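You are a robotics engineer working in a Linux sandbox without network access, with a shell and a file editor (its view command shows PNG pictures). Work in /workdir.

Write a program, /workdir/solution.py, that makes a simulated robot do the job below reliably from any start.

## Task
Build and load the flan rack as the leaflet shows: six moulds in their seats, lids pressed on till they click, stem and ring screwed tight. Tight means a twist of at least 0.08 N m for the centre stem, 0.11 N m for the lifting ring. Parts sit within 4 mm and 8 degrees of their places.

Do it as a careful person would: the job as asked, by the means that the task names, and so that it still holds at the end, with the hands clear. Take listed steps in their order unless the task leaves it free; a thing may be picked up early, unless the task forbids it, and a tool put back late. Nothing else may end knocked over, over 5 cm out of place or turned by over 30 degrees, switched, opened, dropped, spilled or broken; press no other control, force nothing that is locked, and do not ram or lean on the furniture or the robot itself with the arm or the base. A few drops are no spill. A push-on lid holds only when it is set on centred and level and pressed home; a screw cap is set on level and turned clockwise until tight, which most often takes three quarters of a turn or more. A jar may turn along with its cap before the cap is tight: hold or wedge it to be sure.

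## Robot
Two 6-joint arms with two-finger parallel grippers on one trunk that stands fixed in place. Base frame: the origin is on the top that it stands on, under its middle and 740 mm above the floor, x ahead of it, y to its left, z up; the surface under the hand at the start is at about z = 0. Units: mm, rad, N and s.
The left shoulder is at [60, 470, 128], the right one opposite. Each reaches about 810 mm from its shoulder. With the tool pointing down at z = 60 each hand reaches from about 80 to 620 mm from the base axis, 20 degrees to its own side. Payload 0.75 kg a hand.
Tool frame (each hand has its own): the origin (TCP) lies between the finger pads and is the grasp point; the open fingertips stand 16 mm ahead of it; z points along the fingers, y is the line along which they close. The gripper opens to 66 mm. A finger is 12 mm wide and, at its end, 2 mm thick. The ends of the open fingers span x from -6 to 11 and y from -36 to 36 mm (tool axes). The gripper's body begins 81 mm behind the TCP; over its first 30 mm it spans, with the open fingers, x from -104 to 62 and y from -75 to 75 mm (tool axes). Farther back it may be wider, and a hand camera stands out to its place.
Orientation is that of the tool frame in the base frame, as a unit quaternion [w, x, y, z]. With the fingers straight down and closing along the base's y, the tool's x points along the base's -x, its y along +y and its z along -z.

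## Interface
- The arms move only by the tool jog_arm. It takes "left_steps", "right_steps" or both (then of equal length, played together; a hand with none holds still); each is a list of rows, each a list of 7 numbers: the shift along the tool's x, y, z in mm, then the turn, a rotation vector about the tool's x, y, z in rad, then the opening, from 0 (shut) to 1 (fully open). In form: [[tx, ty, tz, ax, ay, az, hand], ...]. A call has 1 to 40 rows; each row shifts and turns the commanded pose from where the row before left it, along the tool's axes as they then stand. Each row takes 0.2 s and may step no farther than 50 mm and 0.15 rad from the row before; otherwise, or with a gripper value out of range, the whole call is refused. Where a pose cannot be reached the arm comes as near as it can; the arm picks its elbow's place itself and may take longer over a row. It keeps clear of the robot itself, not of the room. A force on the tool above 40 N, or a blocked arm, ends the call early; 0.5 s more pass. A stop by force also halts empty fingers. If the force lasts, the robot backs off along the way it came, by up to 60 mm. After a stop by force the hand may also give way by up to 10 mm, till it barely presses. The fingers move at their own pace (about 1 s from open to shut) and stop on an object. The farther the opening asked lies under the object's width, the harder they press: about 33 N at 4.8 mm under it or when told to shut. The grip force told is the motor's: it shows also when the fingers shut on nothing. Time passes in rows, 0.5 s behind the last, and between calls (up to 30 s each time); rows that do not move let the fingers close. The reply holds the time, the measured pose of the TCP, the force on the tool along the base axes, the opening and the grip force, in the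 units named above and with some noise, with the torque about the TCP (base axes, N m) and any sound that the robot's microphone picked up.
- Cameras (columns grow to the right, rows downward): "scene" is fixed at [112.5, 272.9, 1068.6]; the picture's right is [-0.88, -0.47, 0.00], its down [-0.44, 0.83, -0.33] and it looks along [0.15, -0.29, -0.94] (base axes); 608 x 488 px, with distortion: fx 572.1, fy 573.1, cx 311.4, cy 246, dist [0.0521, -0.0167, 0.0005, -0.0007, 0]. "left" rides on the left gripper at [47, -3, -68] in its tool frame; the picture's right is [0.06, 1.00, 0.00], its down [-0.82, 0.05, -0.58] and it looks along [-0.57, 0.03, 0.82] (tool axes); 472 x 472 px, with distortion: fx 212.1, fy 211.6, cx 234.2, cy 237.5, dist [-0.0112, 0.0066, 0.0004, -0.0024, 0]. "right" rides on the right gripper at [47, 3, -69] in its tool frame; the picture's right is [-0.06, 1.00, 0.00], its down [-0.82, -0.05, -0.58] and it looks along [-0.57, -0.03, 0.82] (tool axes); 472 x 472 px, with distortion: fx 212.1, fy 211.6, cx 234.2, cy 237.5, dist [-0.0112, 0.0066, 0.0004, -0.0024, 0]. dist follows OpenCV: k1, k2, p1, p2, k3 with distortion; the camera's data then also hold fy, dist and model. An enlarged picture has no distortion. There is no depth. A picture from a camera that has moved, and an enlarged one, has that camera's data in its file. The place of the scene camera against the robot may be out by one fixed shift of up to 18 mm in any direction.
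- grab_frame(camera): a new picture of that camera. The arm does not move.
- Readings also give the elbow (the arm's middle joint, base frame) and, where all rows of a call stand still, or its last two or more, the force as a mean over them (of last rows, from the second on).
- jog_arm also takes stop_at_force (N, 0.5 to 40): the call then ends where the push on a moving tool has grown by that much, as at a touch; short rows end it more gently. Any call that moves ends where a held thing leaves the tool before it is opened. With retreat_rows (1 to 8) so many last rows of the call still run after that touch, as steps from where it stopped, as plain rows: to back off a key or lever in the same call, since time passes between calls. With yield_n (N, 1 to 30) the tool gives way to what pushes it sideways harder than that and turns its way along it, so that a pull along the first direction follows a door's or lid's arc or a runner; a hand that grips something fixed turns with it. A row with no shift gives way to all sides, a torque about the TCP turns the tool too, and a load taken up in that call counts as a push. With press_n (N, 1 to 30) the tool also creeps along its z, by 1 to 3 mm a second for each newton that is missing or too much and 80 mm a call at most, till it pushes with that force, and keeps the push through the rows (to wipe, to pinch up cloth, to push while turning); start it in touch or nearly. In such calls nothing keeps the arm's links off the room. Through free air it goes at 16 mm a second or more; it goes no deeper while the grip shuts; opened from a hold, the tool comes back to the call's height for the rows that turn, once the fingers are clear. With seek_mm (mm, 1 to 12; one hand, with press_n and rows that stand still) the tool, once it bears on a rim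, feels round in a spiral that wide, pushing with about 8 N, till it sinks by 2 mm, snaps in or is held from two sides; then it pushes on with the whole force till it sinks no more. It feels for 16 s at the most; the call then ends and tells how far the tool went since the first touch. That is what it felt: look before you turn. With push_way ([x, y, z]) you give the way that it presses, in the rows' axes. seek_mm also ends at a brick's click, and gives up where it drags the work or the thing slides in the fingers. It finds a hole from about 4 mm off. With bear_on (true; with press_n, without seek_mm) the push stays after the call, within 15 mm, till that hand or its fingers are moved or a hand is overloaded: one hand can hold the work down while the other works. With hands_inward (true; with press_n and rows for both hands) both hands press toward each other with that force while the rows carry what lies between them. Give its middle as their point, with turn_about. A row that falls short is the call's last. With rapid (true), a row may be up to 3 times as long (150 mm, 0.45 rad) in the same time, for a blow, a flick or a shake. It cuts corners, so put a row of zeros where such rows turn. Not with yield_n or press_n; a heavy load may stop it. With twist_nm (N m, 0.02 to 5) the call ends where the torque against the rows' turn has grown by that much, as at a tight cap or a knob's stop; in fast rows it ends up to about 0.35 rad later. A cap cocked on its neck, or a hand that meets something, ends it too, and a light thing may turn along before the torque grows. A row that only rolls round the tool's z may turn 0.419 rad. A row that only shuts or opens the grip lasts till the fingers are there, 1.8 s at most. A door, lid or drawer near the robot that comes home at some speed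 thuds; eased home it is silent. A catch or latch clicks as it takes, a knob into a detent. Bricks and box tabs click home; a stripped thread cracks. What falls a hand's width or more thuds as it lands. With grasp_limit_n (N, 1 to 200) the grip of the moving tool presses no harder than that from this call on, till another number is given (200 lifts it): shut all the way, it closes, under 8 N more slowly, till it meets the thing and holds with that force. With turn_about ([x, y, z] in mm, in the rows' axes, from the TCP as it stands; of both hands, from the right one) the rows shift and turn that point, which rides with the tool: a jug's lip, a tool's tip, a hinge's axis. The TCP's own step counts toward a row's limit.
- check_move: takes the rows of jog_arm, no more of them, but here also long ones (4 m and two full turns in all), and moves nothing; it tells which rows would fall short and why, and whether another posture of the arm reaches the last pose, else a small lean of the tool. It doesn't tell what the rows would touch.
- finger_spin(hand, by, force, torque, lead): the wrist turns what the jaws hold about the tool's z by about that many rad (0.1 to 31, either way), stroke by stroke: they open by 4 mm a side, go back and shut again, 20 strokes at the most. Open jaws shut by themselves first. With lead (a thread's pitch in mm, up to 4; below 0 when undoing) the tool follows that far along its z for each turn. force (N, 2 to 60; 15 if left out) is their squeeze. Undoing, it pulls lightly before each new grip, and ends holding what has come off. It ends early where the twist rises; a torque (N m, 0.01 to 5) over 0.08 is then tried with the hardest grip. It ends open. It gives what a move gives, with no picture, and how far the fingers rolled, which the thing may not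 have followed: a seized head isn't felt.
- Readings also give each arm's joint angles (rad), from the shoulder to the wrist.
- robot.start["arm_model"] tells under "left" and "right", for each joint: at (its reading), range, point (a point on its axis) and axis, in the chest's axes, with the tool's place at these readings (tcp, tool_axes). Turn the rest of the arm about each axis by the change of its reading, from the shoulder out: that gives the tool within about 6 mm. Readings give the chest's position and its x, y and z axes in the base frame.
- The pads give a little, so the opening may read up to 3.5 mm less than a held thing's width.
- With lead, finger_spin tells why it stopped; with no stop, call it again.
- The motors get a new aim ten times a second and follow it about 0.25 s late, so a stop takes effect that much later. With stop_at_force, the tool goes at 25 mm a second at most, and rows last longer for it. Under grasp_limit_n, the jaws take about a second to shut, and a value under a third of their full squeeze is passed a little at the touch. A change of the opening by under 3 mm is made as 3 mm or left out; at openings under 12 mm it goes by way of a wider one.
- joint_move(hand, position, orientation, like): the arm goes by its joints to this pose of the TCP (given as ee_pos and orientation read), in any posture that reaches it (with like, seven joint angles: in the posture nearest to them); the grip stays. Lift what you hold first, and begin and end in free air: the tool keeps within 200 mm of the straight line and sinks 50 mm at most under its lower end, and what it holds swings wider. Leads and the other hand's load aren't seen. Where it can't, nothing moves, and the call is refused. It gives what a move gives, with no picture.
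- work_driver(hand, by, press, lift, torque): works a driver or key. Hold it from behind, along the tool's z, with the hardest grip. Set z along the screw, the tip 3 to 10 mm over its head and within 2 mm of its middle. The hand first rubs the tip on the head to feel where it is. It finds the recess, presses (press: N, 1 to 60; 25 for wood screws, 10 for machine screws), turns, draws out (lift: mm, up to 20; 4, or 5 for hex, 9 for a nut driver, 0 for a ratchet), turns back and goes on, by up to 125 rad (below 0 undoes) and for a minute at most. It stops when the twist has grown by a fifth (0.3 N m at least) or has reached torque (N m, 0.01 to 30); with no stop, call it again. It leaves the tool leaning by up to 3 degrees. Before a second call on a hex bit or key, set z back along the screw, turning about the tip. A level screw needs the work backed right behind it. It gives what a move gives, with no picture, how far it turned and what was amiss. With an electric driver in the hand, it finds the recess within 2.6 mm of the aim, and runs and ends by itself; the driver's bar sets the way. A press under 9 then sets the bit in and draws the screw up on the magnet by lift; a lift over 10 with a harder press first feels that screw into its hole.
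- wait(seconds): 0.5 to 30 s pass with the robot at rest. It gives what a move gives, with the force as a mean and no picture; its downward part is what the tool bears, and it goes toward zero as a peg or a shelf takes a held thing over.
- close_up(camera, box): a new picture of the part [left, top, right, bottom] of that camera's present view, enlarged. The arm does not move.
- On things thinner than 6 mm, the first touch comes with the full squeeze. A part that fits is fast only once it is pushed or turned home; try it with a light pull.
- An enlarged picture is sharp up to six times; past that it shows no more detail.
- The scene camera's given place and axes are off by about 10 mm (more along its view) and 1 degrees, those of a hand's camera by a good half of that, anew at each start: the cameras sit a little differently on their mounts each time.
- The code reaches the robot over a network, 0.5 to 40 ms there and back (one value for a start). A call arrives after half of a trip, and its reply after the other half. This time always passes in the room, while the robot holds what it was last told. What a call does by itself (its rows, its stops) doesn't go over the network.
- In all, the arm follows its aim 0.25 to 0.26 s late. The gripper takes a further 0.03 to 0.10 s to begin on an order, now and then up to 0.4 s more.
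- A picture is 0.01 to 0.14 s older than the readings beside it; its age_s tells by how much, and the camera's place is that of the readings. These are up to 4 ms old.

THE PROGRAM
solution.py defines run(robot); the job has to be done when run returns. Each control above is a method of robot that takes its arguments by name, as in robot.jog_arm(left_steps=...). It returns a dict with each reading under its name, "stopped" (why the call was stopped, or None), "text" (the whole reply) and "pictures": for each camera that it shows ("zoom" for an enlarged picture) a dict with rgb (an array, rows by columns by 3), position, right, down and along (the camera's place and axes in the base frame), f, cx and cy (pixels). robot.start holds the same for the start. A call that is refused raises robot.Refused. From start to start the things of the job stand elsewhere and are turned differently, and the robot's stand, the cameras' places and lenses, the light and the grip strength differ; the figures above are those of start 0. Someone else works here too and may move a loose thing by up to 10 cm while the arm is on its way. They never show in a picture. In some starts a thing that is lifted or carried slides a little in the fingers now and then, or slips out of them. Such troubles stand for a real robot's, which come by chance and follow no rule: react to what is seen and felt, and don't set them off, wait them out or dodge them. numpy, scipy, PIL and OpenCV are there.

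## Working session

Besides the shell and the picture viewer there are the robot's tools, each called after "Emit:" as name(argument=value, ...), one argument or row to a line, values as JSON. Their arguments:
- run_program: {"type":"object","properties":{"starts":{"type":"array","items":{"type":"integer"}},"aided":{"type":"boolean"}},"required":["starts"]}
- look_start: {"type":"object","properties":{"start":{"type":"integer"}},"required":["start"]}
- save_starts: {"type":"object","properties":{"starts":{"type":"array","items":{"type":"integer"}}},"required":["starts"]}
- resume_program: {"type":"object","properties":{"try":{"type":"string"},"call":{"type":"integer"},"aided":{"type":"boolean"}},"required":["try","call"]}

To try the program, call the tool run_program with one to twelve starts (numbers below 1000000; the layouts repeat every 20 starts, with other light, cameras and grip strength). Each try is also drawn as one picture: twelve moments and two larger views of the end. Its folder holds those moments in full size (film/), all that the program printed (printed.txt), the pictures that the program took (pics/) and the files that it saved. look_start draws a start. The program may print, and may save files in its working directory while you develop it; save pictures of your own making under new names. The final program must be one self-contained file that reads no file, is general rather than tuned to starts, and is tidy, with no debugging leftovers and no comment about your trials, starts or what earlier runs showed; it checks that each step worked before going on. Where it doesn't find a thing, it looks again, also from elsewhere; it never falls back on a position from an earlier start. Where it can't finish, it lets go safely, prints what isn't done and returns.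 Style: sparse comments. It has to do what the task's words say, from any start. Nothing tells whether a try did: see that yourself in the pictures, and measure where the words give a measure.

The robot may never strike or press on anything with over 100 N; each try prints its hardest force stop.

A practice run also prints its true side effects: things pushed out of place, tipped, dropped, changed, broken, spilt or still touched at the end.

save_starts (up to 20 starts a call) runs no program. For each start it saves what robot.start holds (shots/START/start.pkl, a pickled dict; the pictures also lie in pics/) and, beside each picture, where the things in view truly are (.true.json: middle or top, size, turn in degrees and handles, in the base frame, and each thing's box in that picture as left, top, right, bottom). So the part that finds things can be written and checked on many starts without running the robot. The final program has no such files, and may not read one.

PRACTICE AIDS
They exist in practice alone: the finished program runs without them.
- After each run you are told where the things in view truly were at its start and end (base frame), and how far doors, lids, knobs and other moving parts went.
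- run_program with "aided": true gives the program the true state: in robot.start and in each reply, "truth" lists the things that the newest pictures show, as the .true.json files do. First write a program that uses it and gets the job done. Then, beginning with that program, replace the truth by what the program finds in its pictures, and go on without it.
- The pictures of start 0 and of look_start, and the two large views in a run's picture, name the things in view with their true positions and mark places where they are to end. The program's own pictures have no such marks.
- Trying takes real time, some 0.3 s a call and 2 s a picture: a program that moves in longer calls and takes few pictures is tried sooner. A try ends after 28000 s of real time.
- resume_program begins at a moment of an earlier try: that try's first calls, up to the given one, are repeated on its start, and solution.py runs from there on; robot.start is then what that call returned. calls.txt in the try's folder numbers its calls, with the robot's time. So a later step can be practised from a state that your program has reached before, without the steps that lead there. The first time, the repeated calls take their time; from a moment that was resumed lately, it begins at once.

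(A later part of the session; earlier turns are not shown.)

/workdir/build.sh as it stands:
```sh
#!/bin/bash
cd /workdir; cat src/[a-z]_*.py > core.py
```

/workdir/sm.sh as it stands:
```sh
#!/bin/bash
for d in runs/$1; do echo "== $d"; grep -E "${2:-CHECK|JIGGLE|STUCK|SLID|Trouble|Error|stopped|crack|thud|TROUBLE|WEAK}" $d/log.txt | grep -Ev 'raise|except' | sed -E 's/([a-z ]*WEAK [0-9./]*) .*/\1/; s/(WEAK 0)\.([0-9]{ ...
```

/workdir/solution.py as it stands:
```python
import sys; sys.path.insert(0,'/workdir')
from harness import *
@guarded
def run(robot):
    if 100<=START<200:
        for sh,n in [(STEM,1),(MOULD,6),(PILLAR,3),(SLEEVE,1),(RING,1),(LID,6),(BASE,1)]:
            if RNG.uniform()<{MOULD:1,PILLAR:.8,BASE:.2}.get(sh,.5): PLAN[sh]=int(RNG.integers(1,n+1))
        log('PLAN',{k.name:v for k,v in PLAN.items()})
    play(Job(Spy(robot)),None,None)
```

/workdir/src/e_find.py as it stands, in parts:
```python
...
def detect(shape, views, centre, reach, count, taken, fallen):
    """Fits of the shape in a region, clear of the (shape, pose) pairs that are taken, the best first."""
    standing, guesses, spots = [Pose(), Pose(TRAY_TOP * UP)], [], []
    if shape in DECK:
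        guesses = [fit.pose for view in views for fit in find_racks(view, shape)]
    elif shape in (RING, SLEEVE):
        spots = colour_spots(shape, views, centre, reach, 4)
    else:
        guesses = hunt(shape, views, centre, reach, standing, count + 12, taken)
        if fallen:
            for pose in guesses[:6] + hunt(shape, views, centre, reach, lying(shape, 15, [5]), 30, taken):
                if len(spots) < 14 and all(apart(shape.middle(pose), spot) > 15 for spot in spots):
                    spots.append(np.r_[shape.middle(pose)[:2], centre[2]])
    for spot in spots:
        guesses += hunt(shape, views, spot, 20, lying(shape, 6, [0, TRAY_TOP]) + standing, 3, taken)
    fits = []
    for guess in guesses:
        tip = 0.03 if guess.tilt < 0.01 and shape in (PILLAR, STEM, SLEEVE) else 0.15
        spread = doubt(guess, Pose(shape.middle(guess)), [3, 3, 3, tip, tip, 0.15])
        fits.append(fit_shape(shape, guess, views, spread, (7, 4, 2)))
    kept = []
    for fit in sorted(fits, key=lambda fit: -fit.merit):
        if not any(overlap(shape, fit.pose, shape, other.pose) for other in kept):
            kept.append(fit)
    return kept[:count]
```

View /workdir/tmp/m1.png

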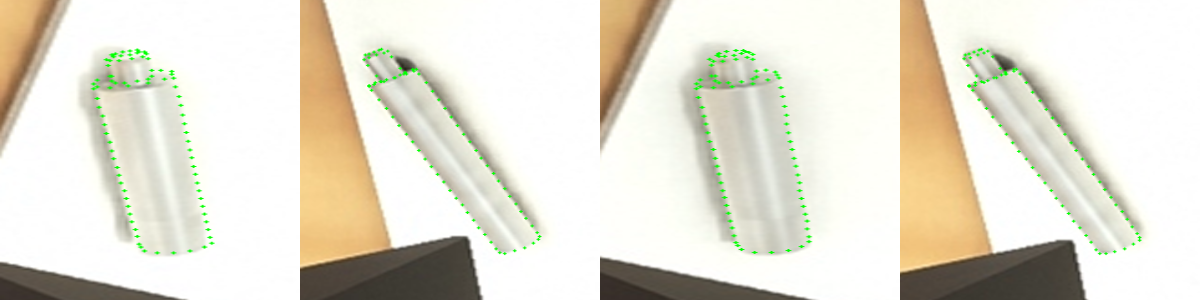

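```bash
cd /workdir; sed -i 's/+ standing, 3, taken)/+ standing, 4, taken)/' src/e_find.py; ./build.sh; cat solution.py | tail -5; du -sh runs; df -h . | tail -1
```

```text
    if 100<=START<200:
        for sh,n in [(STEM,1),(MOULD,6),(PILLAR,3),(SLEEVE,1),(RING,1),(LID,6),(BASE,1)]:
            if RNG.uniform()<{MOULD:1,PILLAR:.8,BASE:.2}.get(sh,.5): PLAN[sh]=int(RNG.integers(1,n+1))
        log('PLAN',{k.name:v for k,v in PLAN.items()})
    play(Job(Spy(robot)),None,None)
6.2G	runs
/dev/vda        252G  7.7G   74G  10% /
```

Emit:
run_program(
  starts=[219,204,209,201,212,216,121,123,125,127,130,133],
)

```text
start 219: the program ran to its end; ended at 2216 s after 1500 calls; force stops 11, the hardest at 51 N; side effects: fl lid5 is still touched; picture: runs/030_start219/film.png
truly, at the start (base frame, mm): footed flan rack middle [212.0, -35.0, 15.0], turned 103.0 degrees; pillar middle [234.0, 275.0, 47.0], turned -90.0 degrees; pillar middle [324.0, 274.0, 47.0], turned -90.0 degrees; pillar middle [414.0, 274.0, 47.0], turned -90.0 degrees; upper flan rack middle [423.0, -45.0, 20.0], turned -91.0 degrees; flan mould middle [230.0, 450.0, 28.0], turned -90.0 degrees; flan mould middle [229.0, 362.0, 28.0], turned -90.0 degrees; flan mould middle [325.0, 449.0, 28.0], turned -90.0 degrees; flan mould middle [324.0, 361.0, 28.0], turned -90.0 degrees; flan mould middle [420.0, 449.0, 28.0], turned -90.0 degrees; flan mould middle [419.0, 361.0, 28.0], turned -90.0 degrees; stem sleeve middle [297.0, -183.0, 25.0], turned 8.0 degrees; mould lid middle [242.0, -263.0, 19.0], turned 26.0 degrees; mould lid middle [255.0, -395.0, 17.0], turned -2.0 degrees; mould lid middle [329.0, -261.0, 19.0], turned -90.0 degrees; mould lid middle [329.0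, -351.0, 19.0], turned -90.0 degrees
truly, at the end (base frame, mm): footed flan rack middle [226.0, 9.0, 15.0], turned 91.0 degrees; pillar middle [258.0, 69.0, 54.0], turned 172.0 degrees; pillar middle [156.0, 7.0, 55.0], turned -143.0 degrees; pillar middle [261.0, -50.0, 54.0], turned 150.0 degrees; upper flan rack middle [225.0, 9.0, 96.0], turned -28.0 degrees; flan mould middle [199.0, 49.0, 108.0], turned -154.0 degrees; flan mould middle [202.0, 48.0, 36.0], turned -135.0 degrees; flan mould middle [202.0, -34.0, 108.0], turned -75.0 degrees; flan mould middle [271.0, 10.0, 108.0], turned 10.0 degrees; stem sleeve middle [225.0, 8.0, 125.0], turned 22.0 degrees; mould lid middle [202.0, 48.0, 62.0], turned -20.0 degrees; mould lid middle [202.0, -34.0, 134.0], turned 84.0 degrees; mould lid middle [272.0, 9.0, 62.0], turned 66.0 degrees; mould lid middle [199.0, 49.0, 134.0], turned 39.0 degrees; mould lid middle [204.0, -31.0, 62.0], turned -49.0 degrees; mould lid middle [271.0, 10.0, 133.0], turned -162.0 degrees
the lid doesn't go into its place: looking again
the lid doesn't go into its place: looking again
SystemExit: call cap

start 204: the program ran to its end; ended at 1731 s after 1061 calls; force stops 12, the hardest at 50 N; side effects: none; picture: runs/030_start204/film.png
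truly, at the start (base frame, mm): footed flan rack middle [263.0, 147.0, 15.0], turned -82.0 degrees; pillar middle [235.0, 290.0, 47.0], turned -90.0 degrees; pillar middle [325.0, 290.0, 47.0], turned -90.0 degrees; pillar middle [415.0, 290.0, 47.0], turned -90.0 degrees; upper flan rack middle [374.0, -40.0, 20.0], turned -85.0 degrees; flan mould middle [212.0, 451.0, 28.0], turned 175.0 degrees; flan mould middle [230.0, 377.0, 28.0], turned -90.0 degrees; flan mould middle [325.0, 465.0, 28.0], turned -90.0 degrees; flan mould middle [325.0, 377.0, 28.0], turned -90.0 degrees; flan mould middle [420.0, 465.0, 28.0], turned -90.0 degrees; flan mould middle [420.0, 377.0, 28.0], turned -90.0 degrees; stem sleeve middle [447.0, -324.0, 25.0], turned -130.0 degrees; mould lid middle [253.0, -256.0, 19.0], turned -91.0 degrees; mould lid middle [250.0, -346.0, 19.0], turned -91.0 degrees; mould lid middle [347.0, -258.0, 19.0], turned -91.0 degrees; mould lid middle [338.0, -381.0, 19.0], turned 25.0 degrees
truly, at the end (base frame, mm): footed flan rack middle [185.0, -1.0, 15.0], turned -31.0 degrees; pillar middle [221.0, 58.0, 54.0], turned 163.0 degrees; pillar middle [117.0, 1.0, 54.0], turned 7.0 degrees; pillar middle [219.0, -61.0, 54.0], turned -63.0 degrees; upper flan rack middle [186.0, -1.0, 96.0], turned -31.0 degrees; flan mould middle [163.0, 39.0, 108.0], turned -130.0 degrees; flan mould middle [163.0, 39.0, 36.0], turned -122.0 degrees; flan mould middle [160.0, -41.0, 108.0], turned -49.0 degrees; flan mould middle [231.0, -2.0, 108.0], turned 74.0 degrees; stem sleeve middle [186.0, -1.0, 125.0], turned -84.0 degrees; mould lid middle [163.0, 39.0, 62.0], turned -152.0 degrees; mould lid middle [231.0, -2.0, 134.0], turned 29.0 degrees;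 mould lid middle [160.0, -41.0, 134.0], turned 80.0 degrees; mould lid middle [163.0, 39.0, 134.0], turned 74.0 degrees; lifting ring middle [185.0, -1.0, 168.0], turned -171.0 degrees; flan rack board middle [348.0, -266.0, 9.0], turned -92.0 degrees
the right arm was stopped: stopped in row 1 (right hand): the held thing left the tool; the commanded pose is now the measured one: looking again
the fingers missed the ring: looking again
the fingers missed the ring: looking again
the fingers missed the ring: looking again
the fingers missed the ring: looking again
the fingers missed the ring: looking again
the left arm was stopped: stopped in row 6 (left hand): the held thing left the tool; the commanded pose is now the measured one: looking again
DONE

start 209: the program ran to its end; ended at 1706 s after 1090 calls; force stops 0; side effects: none; picture: runs/030_start209/film.png
truly, at the start (base frame, mm): footed flan rack middle [286.0, 42.0, 15.0], turned -70.0 degrees; pillar middle [285.0, 240.0, 47.0], turned -90.0 degrees; pillar middle [375.0, 240.0, 47.0], turned -90.0 degrees; pillar middle [465.0, 240.0, 47.0], turned -90.0 degrees; upper flan rack middle [460.0, -80.0, 20.0], turned -90.0 degrees; flan mould middle [292.0, 431.0, 28.0], turned 34.0 degrees; flan mould middle [271.0, 308.0, 28.0], turned -162.0 degrees; flan mould middle [375.0, 415.0, 28.0], turned -90.0 degrees; flan mould middle [375.0, 327.0, 28.0], turned -90.0 degrees; flan mould middle [470.0, 415.0, 28.0], turned -90.0 degrees; flan mould middle [470.0, 327.0, 28.0], turned -90.0 degrees; stem sleeve middle [420.0, -187.0, 17.0], turned -66.0 degrees; mould lid middle [158.0, -236.0, 11.0], turned -174.0 degrees; mould lid middle [280.0, -397.0, 19.0], turned -90.0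 degrees; mould lid middle [375.0, -307.0, 19.0], turned -90.0 degrees; mould lid middle [375.0, -397.0, 19.0], turned -90.0 degrees
truly, at the end (base frame, mm): footed flan rack middle [188.0, -5.0, 15.0], turned -34.0 degrees; pillar middle [227.0, 52.0, 54.0], turned 157.0 degrees; pillar middle [119.0, 0.0, 54.0], turned -129.0 degrees; pillar middle [218.0, -67.0, 54.0], turned 158.0 degrees; upper flan rack middle [188.0, -5.0, 96.0], turned -34.0 degrees; flan mould middle [169.0, 37.0, 108.0], turned -26.0 degrees; flan mould middle [235.0, -8.0, 108.0], turned 44.0 degrees; stem sleeve middle [188.0, -5.0, 125.0], turned -28.0 degrees; mould lid middle [234.0, -9.0, 62.0], turned -103.0 degrees; mould lid middle [168.0, 36.0, 62.0], turned -177.0 degrees; mould lid middle [160.0, -44.0, 62.0], turned -51.0 degrees; mould lid middle [162.0, -44.0, 134.0], turned -67.0 degrees; mould lid middle [235.0, -8.0, 134.0], turned 50.0 degrees; mould lid middle [169.0, 37.0, 134.0], turned -7.0 degrees; centre stem middle [188.0, -5.0, 85.0], turned -46.0 degrees; lifting ring middle [188.0, -5.0, 168.0], turned 148.0 degrees
the mould is not where it was: looking again
DONE

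start 201: the program ran to its end; ended at 1576 s after 964 calls; force stops 0; side effects: none; picture: runs/030_start201/film.png
truly, at the start (base frame, mm): footed flan rack middle [228.0, 24.0, 15.0], turned 170.0 degrees; pillar middle [225.0, 229.0, 47.0], turned -91.0 degrees; pillar middle [315.0, 228.0, 47.0], turned -91.0 degrees; pillar middle [405.0, 227.0, 47.0], turned -91.0 degrees; upper flan rack middle [424.0, -6.0, 20.0], turned -90.0 degrees; flan mould middle [222.0, 404.0, 28.0], turned -91.0 degrees; flan mould middle [221.0, 316.0, 28.0], turned -91.0 degrees; flan mould middle [317.0, 403.0, 28.0], turned -91.0 degrees; flan mould middle [316.0, 315.0, 28.0], turned -91.0 degrees; flan mould middle [412.0, 402.0, 28.0], turned -91.0 degrees; flan mould middle [411.0, 314.0, 28.0], turned -91.0 degrees; stem sleeve middle [316.0, -195.0, 9.0], turned 171.0 degrees; mould lid middle [253.0, -325.0, 19.0], turned -95.0 degrees; mould lid middle [246.0, -415.0, 19.0], turned -95.0 degrees; mould lid middle [348.0, -333.0, 19.0], turned -95.0 degrees; mould lid middle [341.0, -422.0, 19.0], turned -95.0 degrees
truly, at the end (base frame, mm): footed flan rack middle [226.0, 10.0, 15.0], turned -149.0 degrees; pillar middle [259.0, 71.0, 55.0], turned 180.0 degrees; pillar middle [157.0, 8.0, 54.0], turned 14.0 degrees; pillar middle [262.0, -49.0, 54.0], turned -63.0 degrees; upper flan rack middle [227.0, 11.0, 96.0], turned -29.0 degrees; flan mould middle [203.0, 50.0, 108.0], turned -135.0 degrees; flan mould middle [204.0, -30.0, 108.0], turned -76.0 degrees; flan mould middle [272.0, 11.0, 108.0], turned -68.0 degrees; stem sleeve middle [226.0, 10.0, 125.0], turned -31.0 degrees; mould lid middle [204.0, -30.0, 134.0],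 turned -19.0 degrees; mould lid middle [203.0, 49.0, 134.0], turned -163.0 degrees; mould lid middle [272.0, 11.0, 134.0], turned -52.0 degrees; lifting ring middle [226.0, 10.0, 168.0], turned 53.0 degrees; flan rack board middle [347.0, -341.0, 9.0], turned -95.0 degrees; flan rack board middle [316.0, 323.0, 4.0], turned -91.0 degrees; cork trivet middle [411.0, -66.0, 4.0], turned -90.0 degrees
the right arm was stopped: stopped in row 6 (right hand): the held thing left the tool; the commanded pose is now the measured one: looking again
the left arm was stopped: stopped in row 8 (left hand): the held thing left the tool; the commanded pose is now the measured one: looking again
DONE

start 212: the program ran to its end; ended at 1501 s after 958 calls; force stops 2, the hardest at 45 N; side effects: none; picture: runs/030_start212/film.png
truly, at the start (base frame, mm): footed flan rack middle [223.0, 84.0, 15.0], turned -8.0 degrees; pillar middle [235.0, 240.0, 47.0], turned -90.0 degrees; pillar middle [325.0, 240.0, 47.0], turned -90.0 degrees; pillar middle [415.0, 240.0, 47.0], turned -90.0 degrees; upper flan rack middle [419.0, -40.0, 20.0], turned -94.0 degrees; flan mould middle [230.0, 415.0, 28.0], turned -90.0 degrees; flan mould middle [245.0, 311.0, 28.0], turned 175.0 degrees; flan mould middle [325.0, 415.0, 28.0], turned -90.0 degrees; flan mould middle [325.0, 327.0, 28.0], turned -90.0 degrees; flan mould middle [420.0, 415.0, 28.0], turned -90.0 degrees; flan mould middle [420.0, 327.0, 28.0], turned -90.0 degrees; stem sleeve middle [496.0, -207.0, 9.0], turned 92.0 degrees; mould lid middle [235.0, -296.0, 19.0], turned -123.0 degrees; mould lid middle [230.0, -397.0, 19.0], turned -90.0 degrees; mould lid middle [325.0, -307.0, 19.0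], turned -90.0 degrees; mould lid middle [348.0, -398.0, 19.0], turned 165.0 degrees
truly, at the end (base frame, mm): footed flan rack middle [217.0, -1.0, 15.0], turned -30.0 degrees; pillar middle [252.0, 59.0, 54.0], turned 164.0 degrees; pillar middle [148.0, -1.0, 54.0], turned 0.0 degrees; pillar middle [251.0, -60.0, 54.0], turned -60.0 degrees; upper flan rack middle [217.0, -2.0, 96.0], turned -30.0 degrees; flan mould middle [264.0, -3.0, 108.0], turned 45.0 degrees; flan mould middle [193.0, 38.0, 108.0], turned -74.0 degrees; stem sleeve middle [218.0, -1.0, 125.0], turned 176.0 degrees; mould lid middle [194.0, -41.0, 134.0], turned 15.0 degrees; mould lid middle [264.0, -1.0, 62.0], turned 61.0 degrees; mould lid middle [264.0, -3.0, 134.0], turned -118.0 degrees; mould lid middle [194.0, -42.0, 62.0], turned 150.0 degrees; mould lid middle [193.0, 38.0, 134.0], turned 164.0 degrees; centre stem middle [217.0, -1.0, 85.0], turned -60.0 degrees; lifting ring middle [217.0, -1.0, 168.0], turned 53.0 degrees; flan rack board middle [325.0, -317.0, 9.0], turned -90.0 degrees
the fingers missed the sleeve: looking again
the sleeve is not where it was: looking again
DONE

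start 216: the program ran to its end; ended at 1760 s after 1124 calls; force stops 0; side effects: none; picture: runs/030_start216/film.png
truly, at the start (base frame, mm): footed flan rack middle [317.0, 90.0, 15.0], turned -90.0 degrees; pillar middle [285.0, 240.0, 47.0], turned -90.0 degrees; pillar middle [375.0, 240.0, 47.0], turned -90.0 degrees; pillar middle [465.0, 240.0, 47.0], turned -90.0 degrees; upper flan rack middle [460.0, -80.0, 20.0], turned -90.0 degrees; flan mould middle [280.0, 415.0, 28.0], turned -90.0 degrees; flan mould middle [266.0, 341.0, 28.0], turned -65.0 degrees; flan mould middle [375.0, 415.0, 28.0], turned -90.0 degrees; flan mould middle [375.0, 327.0, 28.0], turned -90.0 degrees; flan mould middle [470.0, 415.0, 28.0], turned -90.0 degrees; flan mould middle [470.0, 327.0, 28.0], turned -90.0 degrees; stem sleeve middle [452.0, -214.0, 25.0], turned -133.0 degrees; mould lid middle [325.0, -206.0, 19.0], turned 172.0 degrees; mould lid middle [276.0, -427.0, 17.0], turned 99.0 degrees; mould lid middle [377.0, -299.0, 19.0], turned -93.0 degrees; mould lid middle [373.0, -388.0, 19.0], turned -93.0 degrees
truly, at the end (base frame, mm): footed flan rack middle [208.0, -3.0, 15.0], turned -30.0 degrees; pillar middle [242.0, 57.0, 54.0], turned 163.0 degrees; pillar middle [139.0, -2.0, 54.0], turned 0.0 degrees; pillar middle [242.0, -63.0, 54.0], turned -45.0 degrees; upper flan rack middle [208.0, -3.0, 96.0], turned -30.0 degrees; flan mould middle [185.0, 36.0, 108.0], turned -150.0 degrees; flan mould middle [185.0, -44.0, 108.0], turned -89.0 degrees; flan mould middle [185.0, -44.0, 36.0], turned -44.0 degrees; flan mould middle [254.0, -3.0, 108.0], turned 29.0 degrees; flan mould middle [254.0, -4.0, 36.0], turned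 11.0 degrees; stem sleeve middle [208.0, -3.0, 125.0], turned -48.0 degrees; mould lid middle [185.0, -44.0, 134.0], turned -172.0 degrees; mould lid middle [254.0, -3.0, 134.0], turned 41.0 degrees; mould lid middle [185.0, 36.0, 134.0], turned -149.0 degrees; lifting ring middle [208.0, -3.0, 168.0], turned 25.0 degrees; flan rack board middle [378.0, -310.0, 9.0], turned -92.0 degrees
the rack is not where it was: looking again
the rack is not where it was: looking again
the ring is not where it was: looking again
the lid doesn't go into its place: looking again
DONE

start 121: the program ran to its end; ended at 1625 s after 990 calls; force stops 0; side effects: none; picture: runs/030_start121/film.png
truly, at the start (base frame, mm): footed flan rack middle [228.0, 24.0, 15.0], turned 170.0 degrees; pillar middle [225.0, 228.0, 47.0], turned -91.0 degrees; pillar middle [315.0, 228.0, 47.0], turned -91.0 degrees; pillar middle [405.0, 227.0, 47.0], turned -91.0 degrees; upper flan rack middle [424.0, -6.0, 20.0], turned -90.0 degrees; flan mould middle [222.0, 403.0, 28.0], turned -91.0 degrees; flan mould middle [221.0, 315.0, 28.0], turned -91.0 degrees; flan mould middle [317.0, 403.0, 28.0], turned -91.0 degrees; flan mould middle [316.0, 315.0, 28.0], turned -91.0 degrees; flan mould middle [412.0, 402.0, 28.0], turned -91.0 degrees; flan mould middle [411.0, 314.0, 28.0], turned -91.0 degrees; stem sleeve middle [315.0, -195.0, 9.0], turned 171.0 degrees; mould lid middle [253.0, -325.0, 19.0], turned -95.0 degrees; mould lid middle [246.0, -415.0, 19.0], turned -95.0 degrees; mould lid middle [348.0, -333.0, 19.0], turned -95.0 degrees; mould lid middle [340.0, -422.0, 19.0], turned -95.0 degrees
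truly, at the end (base frame, mm): footed flan rack middle [227.0, 8.0, 15.0], turned -148.0 degrees; pillar middle [260.0, 69.0, 54.0], turned 165.0 degrees; pillar middle [158.0, 6.0, 54.0], turned -121.0 degrees; pillar middle [264.0, -50.0, 55.0], turned -146.0 degrees; upper flan rack middle [227.0, 8.0, 96.0], turned -148.0 degrees; flan mould middle [203.0, 47.0, 108.0], turned -17.0 degrees; flan mould middle [273.0, 9.0, 108.0], turned 118.0 degrees; flan mould middle [206.0, -33.0, 36.0], turned -30.0 degrees; flan mould middle [274.0, 9.0, 36.0], turned 15.0 degrees; stem sleeve middle [228.0, 9.0, 125.0], turned -31.0 degrees; mould lid middle [203.0, 47.0, 62.0], turned -123.0 degrees; mould lid middle [203.0, 47.0, 134.0], turned 12.0 degrees; mould lid middle [206.0, -33.0, 62.0], turned -20.0 degrees; mould lid middle [273.0, 9.0, 134.0], turned -5.0 degrees; mould lid middle [274.0, 9.0, 62.0], turned -133.0 degrees; mould lid middle [206.0, -35.0, 134.0], turned -47.0 degrees
the stem has turned in the fingers: looking again
the stem has turned in the fingers: looking again
the left arm was stopped: INJECTED: the held thing left the tool: looking again
the left arm was stopped: INJECTED: the held thing left the tool: looking again
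the right arm was stopped: INJECTED: the held thing left the tool: looking again
DONE

start 123: the program ran to its end; ended at 1809 s after 867 calls; force stops 0; side effects: none; picture: runs/030_start123/film.png
truly, at the start (base frame, mm): footed flan rack middle [279.0, -85.0, 15.0], turned 175.0 degrees; pillar middle [285.0, 240.0, 47.0], turned -90.0 degrees; pillar middle [375.0, 240.0, 47.0], turned -90.0 degrees; pillar middle [465.0, 240.0, 47.0], turned -90.0 degrees; upper flan rack middle [465.0, -88.0, 20.0], turned -87.0 degrees; flan mould middle [298.0, 406.0, 28.0], turned 46.0 degrees; flan mould middle [262.0, 312.0, 28.0], turned 57.0 degrees; flan mould middle [375.0, 415.0, 28.0], turned -90.0 degrees; flan mould middle [375.0, 327.0, 28.0], turned -90.0 degrees; flan mould middle [470.0, 415.0, 28.0], turned -90.0 degrees; flan mould middle [470.0, 327.0, 28.0], turned -90.0 degrees; stem sleeve middle [447.0, -211.0, 25.0], turned -25.0 degrees; mould lid middle [136.0, -216.0, 11.0], turned 173.0 degrees; mould lid middle [280.0, -397.0, 19.0], turned -90.0 degrees; mould lid middle [375.0, -307.0, 19.0], turned -90.0 degrees; mould lid middle [415.0, -438.0, 17.0], turned 143.0 degrees
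truly, at the end (base frame, mm): footed flan rack middle [214.0, 2.0, 15.0], turned -149.0 degrees; pillar middle [171.0, 108.0, 7.0], turned 72.0 degrees; pillar middle [375.0, 240.0, 47.0], turned -90.0 degrees; pillar middle [465.0, 240.0, 47.0], turned -90.0 degrees; upper flan rack middle [465.0, -88.0, 20.0], turned -87.0 degrees; flan mould middle [298.0, 406.0, 28.0], turned 45.0 degrees; flan mould middle [191.0, 41.0, 36.0], turned 29.0 degrees; flan mould middle [375.0, 419.0, 28.0], turned -93.0 degrees; flan mould middle [191.0, -38.0, 36.0], turned 10.0 degrees; flan mould middle [470.0, 415.0, 28.0], turned -90.0 degrees; flan mould middle [261.0, 1.0, 36.0], turned -1.0 degrees; stem sleeve middle [447.0, -211.0, 25.0], turned -25.0 degrees; mould lid middle [261.0, 1.0, 62.0], turned -131.0 degrees; mould lid middle [191.0, -38.0, 62.0], turned 5.0 degrees; mould lid middle [191.0, 41.0, 62.0], turned -178.0 degrees; mould lid middle [415.0, -439.0, 17.0], turned 143.0 degrees
the left arm was stopped: stopped in row 6 (left hand): the held thing left the tool; the commanded pose is now the measured one: looking again
the left arm was stopped: INJECTED: the held thing left the tool: looking again
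not to be found: pillar: looking again
not to be found: pillar: looking again
not to be found: pillar: looking again
not to be found: pillar: looking again
not to be found: pillar: looking again
core.Trouble: not to be found: pillar

start 125: the program ran to its end; ended at 1257 s after 589 calls; force stops 0; side effects: none; picture: runs/030_start125/film.png
truly, at the start (base frame, mm): footed flan rack middle [225.0, 83.0, 15.0], turned -177.0 degrees; pillar middle [230.0, 277.0, 47.0], turned -92.0 degrees; pillar middle [320.0, 274.0, 47.0], turned -92.0 degrees; pillar middle [410.0, 272.0, 47.0], turned -92.0 degrees; upper flan rack middle [415.0, 6.0, 20.0], turned -93.0 degrees; flan mould middle [230.0, 452.0, 28.0], turned -92.0 degrees; flan mould middle [228.0, 364.0, 28.0], turned -92.0 degrees; flan mould middle [325.0, 449.0, 28.0], turned -92.0 degrees; flan mould middle [323.0, 361.0, 28.0], turned -92.0 degrees; flan mould middle [420.0, 446.0, 28.0], turned -92.0 degrees; flan mould middle [417.0, 358.0, 28.0], turned -92.0 degrees; stem sleeve middle [299.0, -192.0, 25.0], turned -117.0 degrees; mould lid middle [230.0, -278.0, 19.0], turned -87.0 degrees; mould lid middle [235.0, -368.0, 19.0], turned -87.0 degrees; mould lid middle [324.0, -272.0, 19.0], turned -87.0 degrees; mould lid middle [401.0, -360.0, 19.0], turned -87.0 degrees
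truly, at the end (base frame, mm): footed flan rack middle [204.0, -4.0, 15.0], turned -150.0 degrees; pillar middle [230.0, 277.0, 47.0], turned -92.0 degrees; pillar middle [320.0, 274.0, 47.0], turned -92.0 degrees; pillar middle [410.0, 272.0, 47.0], turned -92.0 degrees; upper flan rack middle [415.0, 6.0, 20.0], turned -93.0 degrees; flan mould middle [230.0, 452.0, 28.0], turned -92.0 degrees; flan mould middle [183.0, 37.0, 36.0], turned -135.0 degrees; flan mould middle [325.0, 449.0, 28.0], turned -92.0 degrees; flan mould middle [378.0, 284.0, 32.0], turned 18.0 degrees; flan mould middle [420.0, 446.0, 28.0], turned -92.0 degrees; flan mould middle [418.0, 359.0, 28.0], turned -92.0 degrees; stem sleeve middle [299.0, -192.0, 25.0], turned -117.0 degrees; mould lid middle [230.0, -278.0, 19.0], turned -87.0 degrees; mould lid middle [235.0, -368.0, 19.0], turned -87.0 degrees; mould lid middle [324.0, -272.0, 19.0], turned -87.0 degrees; mould lid middle [401.0, -360.0, 19.0], turned -87.0 degrees
the left arm was stopped: INJECTED: the held thing left the tool: looking again
not to be found: mould: looking again
not to be found: mould: looking again
not to be found: mould: looking again
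not to be found: mould: looking again
not to be found: mould: looking again
core.Trouble: not to be found: mould

start 127: the program ran to its end; ended at 1067 s after 482 calls; force stops 0; side effects: none; picture: runs/030_start127/film.png
truly, at the start (base frame, mm): footed flan rack middle [286.0, 68.0, 15.0], turned -90.0 degrees; pillar middle [273.0, 235.0, 47.0], turned -94.0 degrees; pillar middle [363.0, 229.0, 47.0], turned -94.0 degrees; pillar middle [453.0, 223.0, 47.0], turned -94.0 degrees; upper flan rack middle [470.0, -63.0, 20.0], turned -88.0 degrees; flan mould middle [289.0, 399.0, 28.0], turned 1.0 degrees; flan mould middle [290.0, 312.0, 28.0], turned 47.0 degrees; flan mould middle [375.0, 403.0, 28.0], turned -94.0 degrees; flan mould middle [369.0, 316.0, 28.0], turned -94.0 degrees; flan mould middle [469.0, 397.0, 28.0], turned -94.0 degrees; flan mould middle [464.0, 309.0, 28.0], turned -94.0 degrees; stem sleeve middle [426.0, -235.0, 25.0], turned -118.0 degrees; mould lid middle [295.0, -340.0, 19.0], turned -80.0 degrees; mould lid middle [311.0, -428.0, 19.0], turned -80.0 degrees; mould lid middle [388.0, -323.0, 19.0], turned -80.0 degrees; mould lid middle [398.0, -437.0, 19.0], turned -162.0 degrees
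truly, at the end (base frame, mm): footed flan rack middle [203.0, -5.0, 15.0], turned -30.0 degrees; pillar middle [273.0, 235.0, 47.0], turned -94.0 degrees; pillar middle [363.0, 229.0, 47.0], turned -94.0 degrees; pillar middle [453.0, 223.0, 47.0], turned -94.0 degrees; upper flan rack middle [470.0, -63.0, 20.0], turned -88.0 degrees; flan mould middle [289.0, 399.0, 28.0], turned 1.0 degrees; flan mould middle [290.0, 312.0, 28.0], turned 47.0 degrees; flan mould middle [375.0, 403.0, 28.0], turned -94.0 degrees; flan mould middle [369.0, 316.0, 28.0], turned -94.0 degrees; flan mould middle [469.0, 397.0, 28.0], turned -94.0 degrees; flan mould middle [464.0, 309.0, 28.0], turned -94.0 degrees; stem sleeve middle [424.0, -237.0, 25.0], turned -116.0 degrees; mould lid middle [295.0, -340.0, 19.0], turned -80.0 degrees; mould lid middle [311.0, -428.0, 19.0], turned -80.0 degrees; mould lid middle [388.0, -323.0, 19.0], turned -80.0 degrees; mould lid middle [398.0, -437.0, 19.0], turned -162.0 degrees
the right arm was stopped: INJECTED: the held thing left the tool: looking again
the stem is not where it was: looking again
not to be found: stem: looking again
not to be found: stem: looking again
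not to be found: stem: looking again
not to be found: stem: looking again
core.Trouble: not to be found: stem

start 130: the program ran to its end; ended at 854 s after 423 calls; force stops 0; side effects: none; picture: runs/030_start130/film.png
truly, at the start (base frame, mm): footed flan rack middle [216.0, 108.0, 15.0], turned -2.0 degrees; pillar middle [235.0, 290.0, 47.0], turned -90.0 degrees; pillar middle [325.0, 290.0, 47.0], turned -90.0 degrees; upper flan rack middle [406.0, 7.0, 20.0], turned -94.0 degrees; flan mould middle [230.0, 465.0, 28.0], turned -90.0 degrees; flan mould middle [248.0, 397.0, 28.0], turned -7.0 degrees; flan mould middle [325.0, 465.0, 28.0], turned -90.0 degrees; flan mould middle [325.0, 377.0, 28.0], turned -90.0 degrees; flan mould middle [420.0, 465.0, 28.0], turned -90.0 degrees; flan mould middle [420.0, 377.0, 28.0], turned -90.0 degrees; stem sleeve middle [499.0, -366.0, 9.0], turned 91.0 degrees; mould lid middle [231.0, -258.0, 19.0], turned -88.0 degrees; mould lid middle [235.0, -348.0, 19.0], turned -88.0 degrees; mould lid middle [326.0, -254.0, 19.0], turned -88.0 degrees; mould lid middle [339.0, -392.0, 16.0], turned 120.0 degrees; mould lid middle [448.0, -260.0, 19.0], turned -119.0 degrees
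truly, at the end (base frame, mm): footed flan rack middle [206.0, 1.0, 15.0], turned -30.0 degrees; pillar middle [235.0, 290.0, 47.0], turned -90.0 degrees; pillar middle [325.0, 290.0, 47.0], turned -90.0 degrees; pillar middle [415.0, 290.0, 47.0], turned -90.0 degrees; upper flan rack middle [406.0, 7.0, 20.0], turned -94.0 degrees; flan mould middle [230.0, 465.0, 28.0], turned -90.0 degrees; flan mould middle [248.0, 397.0, 28.0], turned -7.0 degrees; flan mould middle [325.0, 465.0, 28.0], turned -90.0 degrees; flan mould middle [325.0, 377.0, 28.0], turned -90.0 degrees; flan mould middle [420.0, 465.0, 28.0], turned -90.0 degrees; flan mould middle [420.0, 377.0, 28.0], turned -90.0 degrees; stem sleeve middle [499.0, -366.0, 9.0], turned 91.0 degrees; mould lid middle [231.0, -258.0, 19.0], turned -88.0 degrees; mould lid middle [234.0, -348.0, 19.0], turned -88.0 degrees; mould lid middle [326.0, -254.0, 19.0], turned -88.0 degrees; mould lid middle [338.0, -392.0, 16.0], turned 120.0 degrees
the right arm was stopped: INJECTED: the held thing left the tool: looking again
the fingers missed the stem: looking again
the stem is not where it was: looking again
not to be found: stem: looking again
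not to be found: stem: looking again
not to be found: stem: looking again
core.Trouble: not to be found: stem

start 133: the program ran to its end; ended at 1725 s after 1018 calls; force stops 0; side effects: none; picture: runs/030_start133/film.png
truly, at the start (base frame, mm): footed flan rack middle [222.0, 44.0, 15.0], turned -6.0 degrees; pillar middle [237.0, 240.0, 47.0], turned -92.0 degrees; pillar middle [327.0, 237.0, 47.0], turned -92.0 degrees; pillar middle [417.0, 234.0, 47.0], turned -92.0 degrees; upper flan rack middle [418.0, -62.0, 20.0], turned -94.0 degrees; flan mould middle [238.0, 415.0, 28.0], turned -92.0 degrees; flan mould middle [232.0, 314.0, 28.0], turned -175.0 degrees; flan mould middle [333.0, 412.0, 28.0], turned -92.0 degrees; flan mould middle [330.0, 324.0, 28.0], turned -92.0 degrees; flan mould middle [428.0, 409.0, 28.0], turned -92.0 degrees; flan mould middle [481.0, 203.0, 24.0], turned 180.0 degrees; stem sleeve middle [399.0, -186.0, 17.0], turned 116.0 degrees; mould lid middle [221.0, -312.0, 19.0], turned 118.0 degrees; mould lid middle [230.0, -397.0, 19.0], turned -90.0 degrees; mould lid middle [415.0, -308.0, 19.0], turned 56.0 degrees; mould lid middle [348.0, -421.0, 19.0], turned -53.0 degrees
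truly, at the end (base frame, mm): footed flan rack middle [220.0, 2.0, 15.0], turned -30.0 degrees; pillar middle [254.0, 61.0, 54.0], turned 163.0 degrees; pillar middle [151.0, 1.0, 54.0], turned -110.0 degrees; pillar middle [255.0, -58.0, 54.0], turned -63.0 degrees; upper flan rack middle [220.0, 1.0, 96.0], turned -149.0 degrees; flan mould middle [197.0, 42.0, 108.0], turned -152.0 degrees; flan mould middle [267.0, 1.0, 108.0], turned 28.0 degrees; stem sleeve middle [220.0, 2.0, 125.0], turned 146.0 degrees; mould lid middle [267.0, 1.0, 134.0], turned 17.0 degrees; mould lid middle [197.0, 42.0, 134.0], turned 22.0 degrees; mould lid middle [198.0, -39.0, 134.0], turned -120.0 degrees; lifting ring middle [220.0, 2.0, 168.0], turned 40.0 degrees; flan rack board middle [325.0, -315.0, 9.0], turned -90.0 degrees; flan rack board middle [330.0, 332.0, 4.0], turned -92.0 degrees; cork trivet middle [418.0, -62.0, 4.0], turned -94.0 degrees; yellow t-shirt middle [614.0, 456.0, 36.0], its own corners (two of the hem, then the upper outer ends) [[536.0, 450.0, 5.0], [607.0, 461.0, 5.0], [666.0, 359.0, 5.0], [558.0, 532.0, 5.0]], the middle of its top edge [698.0, 436.0, 9.0], 20% lying open
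the left arm was stopped: INJECTED: the held thing left the tool: looking again
the left arm was stopped: INJECTED: the held thing left the tool: looking again
the right arm was stopped: INJECTED: the held thing left the tool: looking again
the fingers missed the mould: looking again
the mould is not where it was: looking again
DONE
```

```bash
cd /workdir; for s in 219 204 212; do ./sm.sh 030_start$s 'CHECK|STUCK|TROUBLE|thud|JIGGLE|stopped|leant|body' | cut -c1-2600; done
```

```text
== runs/030_start219
 131 <prepare>195; 150 <centre>220; 219 twist; 231 twist; 237 <stem>399; 307 <moulds>525; 393 <lids>653; 467 <pillars>760; 474 <check>779; 508 JIGGLE 9.1; 509 JIGGLE 8.6; 510 JIGGLE 7.7; 511 JIGGLE 7.2; 523 <upper>844; 551 <sleeve>884; 664 twist; 674 twist; 681 <ring>1124; 755 <moulds2>1243; 777 STUCK lid [0.7 -1.3 4.6]; 791 STUCK lid [-1.2 0.8 3.0]; 801 STUCK lid [0.4 -0.0 4.7]; 848 STUCK lid [0.4 0.4 0.9]; 894 STUCK lid [0.2 0.1 3.5]; 902 STUCK lid [-0.1 1.1 4.0]; 911 STUCK lid [1.0 -2.2 3.8]; 921 STUCK lid [2.2 0.4 4.1]; 940 stopped in row 3 (right hand): the force on the tool passed its limit at 40 N (the readings are from after the stop; 940 STUCK lid [-1.8 1.6 -0.8]; 953 STUCK lid [0.3 -3.4 3.9]; 970 STUCK lid [-0.2 -0.0 -1.4]; 990 stopped in row 3 (right hand): the force on the tool passed its limit at 42 N (the readings are from after the stop; 990 STUCK lid [-0.9 2.0 -0.4];1001 STUCK lid [2.4 -1.7 3.8];1025 stopped in row 3 (right hand): the force on the tool passed its limit at 41 N (the readings are from after the stop;1025 STUCK lid [-1.7 2.6 -0.5];1035 STUCK lid [3.6 0.8 4.0];1057 STUCK lid [-1.6 2.5 -1.4];1059 TROUBLE Trouble("the lid doesn't go into its place");1088 STUCK lid [0.9 0.1 -1.0];1108 stopped in row 2 (right hand): the force on the tool passed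 its limit at 40 N (the readings are from after the stop;1108 STUCK lid [-1.1 1.1 -0.2];1127 STUCK lid [1.1 -1.0 -0.7];1149 stopped in row 2 (right hand): the force on the tool passed its limit at 41 N (the readings are from after the stop;1149 STUCK lid [-0.5 0.7 -0.1];1167 STUCK lid [-0.1 1.4 -0.8];1185 STUCK lid [0.8 0.4 -0.9];1203 STUCK lid [-0.2 0.8 -0.7];1221 STUCK lid [0.4 1.1 -0.6];1237 STUCK lid [-0.6 1.1 -0.6];1254 STUCK lid [1.9 -0.8 -0.8];1277 STUCK lid [-0.5 1.0 -0.4];1295 stopped in row 3 (right hand): the force on the tool passed its limit at 40 N (the readings are from after the stop;1295 STUCK lid [1.1 1.3 -0.0];1297 TROUBLE Trouble("the lid doesn't go into its place");1302 stopped in row 5 (right hand): the force on the tool passed its limit at 51 N (the readings are from after the stop;1343 stopped in row 2 (right hand): the force on the tool passed its limit at 42 N (the readings are from after the stop;1343 STUCK lid [-2.8 1.6 -2.9];1355 STUCK lid [1.9 -0.4 4.3];1375 STUCK lid [-1.4 1.1 -1.1];1396 stopped in row 2 (right hand): the force on the tool passed its limit at 41 N (the readings are from after the stop;1396 STUCK lid [-1.3 -0.3 -0.5];1407 STUCK lid [2.0 0.7 4.1];1429 STUCK lid [-0.9 0.2 -1.4];1448 stopped in row 2 (right hand): the force on the tool passed its 
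== runs/030_start204
 117 <prepare>166; 137 <centre>196; 202 twist; 213 twist; 219 <stem>368; 284 <moulds>481; 364 STUCK lid [0.7 -2.4 1.2]; 379 <lids>616; 450 <pillars>721; 457 <check>737; 479 STUCK upper rack [-0.7 -0.0 57.8]; 491 STUCK upper rack [1.2 -0.2 57.7]; 504 STUCK upper rack [1.5 2.5 68.0]; 546 <upper>867; 598 <sleeve>925; 608 stopped in row 1 (right hand): the held thing left the tool; the commanded pose is now the measured one; 608 TROUBLE Trouble('the right arm was stopped: stopped in row 1 (right hand): the held thing left the tool; the comman; 637 stopped in row 7 (right hand): the force on the tool passed its limit at 48 N (the readings are from after the stop; 638 stopped in row 10 (right hand): the force on the tool passed its limit at 44 N (the readings are from after the sto; 641 TROUBLE Trouble('the fingers missed the ring'); 651 stopped in row 10 (right hand): the force on the tool passed its limit at 42 N (the readings are from after the sto; 653 stopped in row 8 (right hand): the force on the tool passed its limit at 50 N (the readings are from after the stop; 655 stopped in row 1 (right hand): the force on the tool passed its limit at 42 N (the readings are from after the stop; 656 TROUBLE Trouble('the fingers missed the ring'); 666 stopped in row 10 (right hand): the force on the tool passed its limit at 44 N (the readings are from after the sto; 668 stopped in row 9 (right hand): the force on the tool passed its limit at 45 N (the readings are from after the stop; 671 TROUBLE Trouble('the fingers missed the ring'); 681 stopped in row 8 (right hand): the force on the tool passed its limit at 48 N (the readings are from after the stop; 683 stopped in row 7 (right hand): the force on the tool passed its limit at 47 N (the readings are from after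 the stop; 684 stopped in row 10 (right hand): the force on the tool passed its limit at 43 N (the readings are from after the sto; 686 TROUBLE Trouble('the fingers missed the ring'); 697 stopped in row 8 (right hand): the force on the tool passed its limit at 48 N (the readings are from after the stop; 699 stopped in row 8 (right hand): the force on the tool passed its limit at 50 N (the readings are from after the stop; 701 TROUBLE Trouble('the fingers missed the ring'); 728 STUCK ring [-0.1 -0.3 7.2]; 736 STUCK ring [1.0 1.0 8.0]; 840 twist; 850 twist; 857 <ring>1376; 866 stopped in row 6 (left hand): the held thing left the tool; the commanded pose is now the measured one; 866 TROUBLE Trouble('the left arm was stopped: stopped in row 6 (left hand): the held thing left the tool; the commande; 957 <moulds2>
== runs/030_start212
 115 <prepare>161; 135 <centre>190; 203 twist; 213 twist; 219 <stem>364; 285 <moulds>480; 361 <lids>592; 435 <pillars>701; 440 <check>712; 462 STUCK upper rack [-2.9 -0.8 58.2]; 472 STUCK upper rack [1.1 0.3 58.2]; 510 <upper>805; 520 stopped in row 9 (right hand): the force on the tool passed its limit at 45 N (the readings are from after the stop; 521 stopped in row 4 (right hand): the force on the tool passed its limit at 42 N (the readings are from after the stop; 534 TROUBLE Trouble('the fingers missed the sleeve'); 541 TROUBLE Trouble('the sleeve is not where it was'); 600 STUCK sleeve [0.8 -0.0 32.7]; 610 STUCK sleeve [0.3 0.4 33.1]; 625 STUCK sleeve [-0.7 0.2 34.1]; 635 STUCK sleeve [0.8 -0.0 32.7]; 668 <sleeve>1025; 779 twist; 791 twist; 798 <ring>1257; 864 <moulds2>1365; 948 <lids2>1487; 951 <check2>1492;
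```

```bash
cd /workdir; for s in 216 209 201 121 133; do ./sm.sh 030_start$s 'CHECK|STUCK|TROUBLE|thud|JIGGLE|leant|body' | cut -c1-1700; done
```

```text
== runs/030_start216
 121 <prepare>171; 141 <centre>201; 229 <stem>383; 300 <moulds>509; 380 STUCK lid [0.0 -0.2 2.4]; 399 <lids>653; 471 <pillars>763; 474 <check>771; 525 <upper>838; 561 <sleeve>884; 572 TROUBLE Trouble('the rack is not where it was'); 579 TROUBLE Trouble('the rack is not where it was'); 595 TROUBLE Trouble('the ring is not where it was'); 642 STUCK ring [-0.2 -1.2 4.8]; 654 STUCK ring [-0.2 -1.1 5.2]; 665 STUCK ring [2.4 2.2 6.2]; 676 STUCK ring [-0.2 0.6 6.3]; 686 STUCK ring [2.3 -0.4 6.4]; 812 <ring>1294; 882 <moulds2>1408; 967 STUCK lid [0.7 -0.5 3.3]; 980 STUCK lid [-2.5 0.9 3.0]; 988 STUCK lid [-1.3 -0.8 9.5]; 998 STUCK lid [-0.3 1.1 10.7];1010 STUCK lid [0.6 -1.8 10.1];1022 STUCK lid [0.4 0.6 10.9];1036 STUCK lid [-0.9 0.8 8.7];1044 STUCK lid [0.9 -0.1 9.3];1058 STUCK lid [-1.8 -1.9 4.7];1068 STUCK lid [-2.2 -0.1 8.8];1077 STUCK lid [0.5 2.6 10.1];1085 STUCK lid [2.2 -0.1 10.7];1087 TROUBLE Trouble("the lid doesn't go into its place");1114 <lids2>1746;1117 <check2>1752;
== runs/030_start209
 125 <prepare>186; 146 <centre>217; 232 <stem>396; 236 TROUBLE Trouble('the mould is not where it was'); 327 <moulds>574; 346 STUCK lid [1.4 -0.5 3.6]; 356 STUCK lid [0.3 -1.0 3.5]; 365 STUCK lid [0.6 1.3 3.8]; 437 <lids>726; 511 <pillars>835; 516 <check>846; 561 JIGGLE 10.2; 562 JIGGLE 10.1; 563 JIGGLE 10.1; 564 JIGGLE 10.3; 565 JIGGLE 10.2; 566 JIGGLE 10.0; 567 STUCK upper rack [-2.1 -2.3 10.2]; 580 STUCK upper rack [2.2 3.1 69.6]; 593 STUCK upper rack [-0.4 0.6 58.8]; 617 <upper>990; 636 STUCK sleeve [0.9 -0.8 32.5]; 666 <sleeve>1044; 798 <ring>1275; 866 <moulds2>1392; 887 STUCK lid [-0.4 -0.1 4.0]; 899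 STUCK lid [1.3 0.0 4.3]; 907 STUCK lid [0.3 -0.2 4.6]; 915 STUCK lid [0.5 -1.5 4.4]; 923 STUCK lid [-1.2 0.0 4.9]; 932 STUCK lid [0.1 1.6 4.3]; 999 STUCK lid [-0.6 0.5 4.2];1009 STUCK lid [0.3 -0.3 4.4];1021 STUCK lid [-1.4 2.5 4.5];1033 STUCK lid [-0.8 -1.6 3.6];1044 STUCK lid [0.3 1.7 3.8];1054 STUCK lid [-0.9 -1.1 4.8];1062 STUCK lid [1.0 -1.1 4.9];1080 <lids2>1692;1083 <check2>1696;
== runs/030_start201
 129 <prepare>188; 149 <centre>219; 236 <stem>398; 304 <moulds>520; 390 <lids>658; 460 <pillars>758; 465 <check>770; 502 JIGGLE 9.0; 503 JIGGLE 9.1; 504 JIGGLE 9.2; 505 JIGGLE 9.5; 506 JIGGLE 8.8; 507 JIGGLE 8.9; 508 STUCK upper rack [0.3 -2.2 8.4]; 518 STUCK upper rack [-0.4 2.1 58.3]; 539 <upper>876; 584 <sleeve>944; 591 TROUBLE Trouble('the right arm was stopped: stopped in row 6 (right hand): the held thing left the tool; the comman; 739 <ring>1204; 792 TROUBLE Trouble('the left arm was stopped: stopped in row 8 (left hand): the held thing left the tool; the commande; 855 <moulds2>1416; 932 STUCK lid [0.9 -0.2 3.6]; 954 <lids2>1562; 957 <check2>1566;
== runs/030_start121
 117 <prepare>165; 137 <centre>196; 151 TROUBLE Trouble('the stem has turned in the fingers'); 160 TROUBLE Trouble('the stem has turned in the fingers'); 267 <stem>446; 275 TROUBLE Trouble('the left arm was stopped: INJECTED: the held thing left the tool'); 276 > jog_arm {} [231.3, 310.4, 95.9] [-1.3, -2.8, 0.6] [0.0, -0.0, 0.0] 51.5 left hand out of reach, approached as far; 338 <moulds>578; 416 <lids>692; 469 TROUBLE Trouble('the left arm was stopped: INJECTED: the held thing left the tool'); 536 <pillars>896; 541 <check>908; 596 <upper>976; 632 STUCK sleeve [0.5 -1.3 32.0]; 644 STUCK sleeve [0.8 -0.5 33.1]; 665 <sleeve>1078; 789 <ring>1296; 861 <moulds2>1411; 925 TROUBLE Trouble('the right arm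 was stopped: INJECTED: the held thing left the tool'); 977 <lids2>1612; 980 <check2>1616;
== runs/030_start133
 115 <prepare>164; 135 <centre>194; 222 <stem>368; 251 TROUBLE Trouble('the left arm was stopped: INJECTED: the held thing left the tool'); 341 <moulds>610; 421 <lids>728; 453 TROUBLE Trouble('the left arm was stopped: INJECTED: the held thing left the tool'); 541 <pillars>940; 546 <check>951; 597 <upper>1014; 626 <sleeve>1058; 634 TROUBLE Trouble('the right arm was stopped: INJECTED: the held thing left the tool'); 804 <ring>1370; 834 TROUBLE Trouble('the fingers missed the mould'); 841 TROUBLE Trouble('the mould is not where it was'); 909 <moulds2>1559;1005 <lids2>1712;1008 <check2>1716;
```

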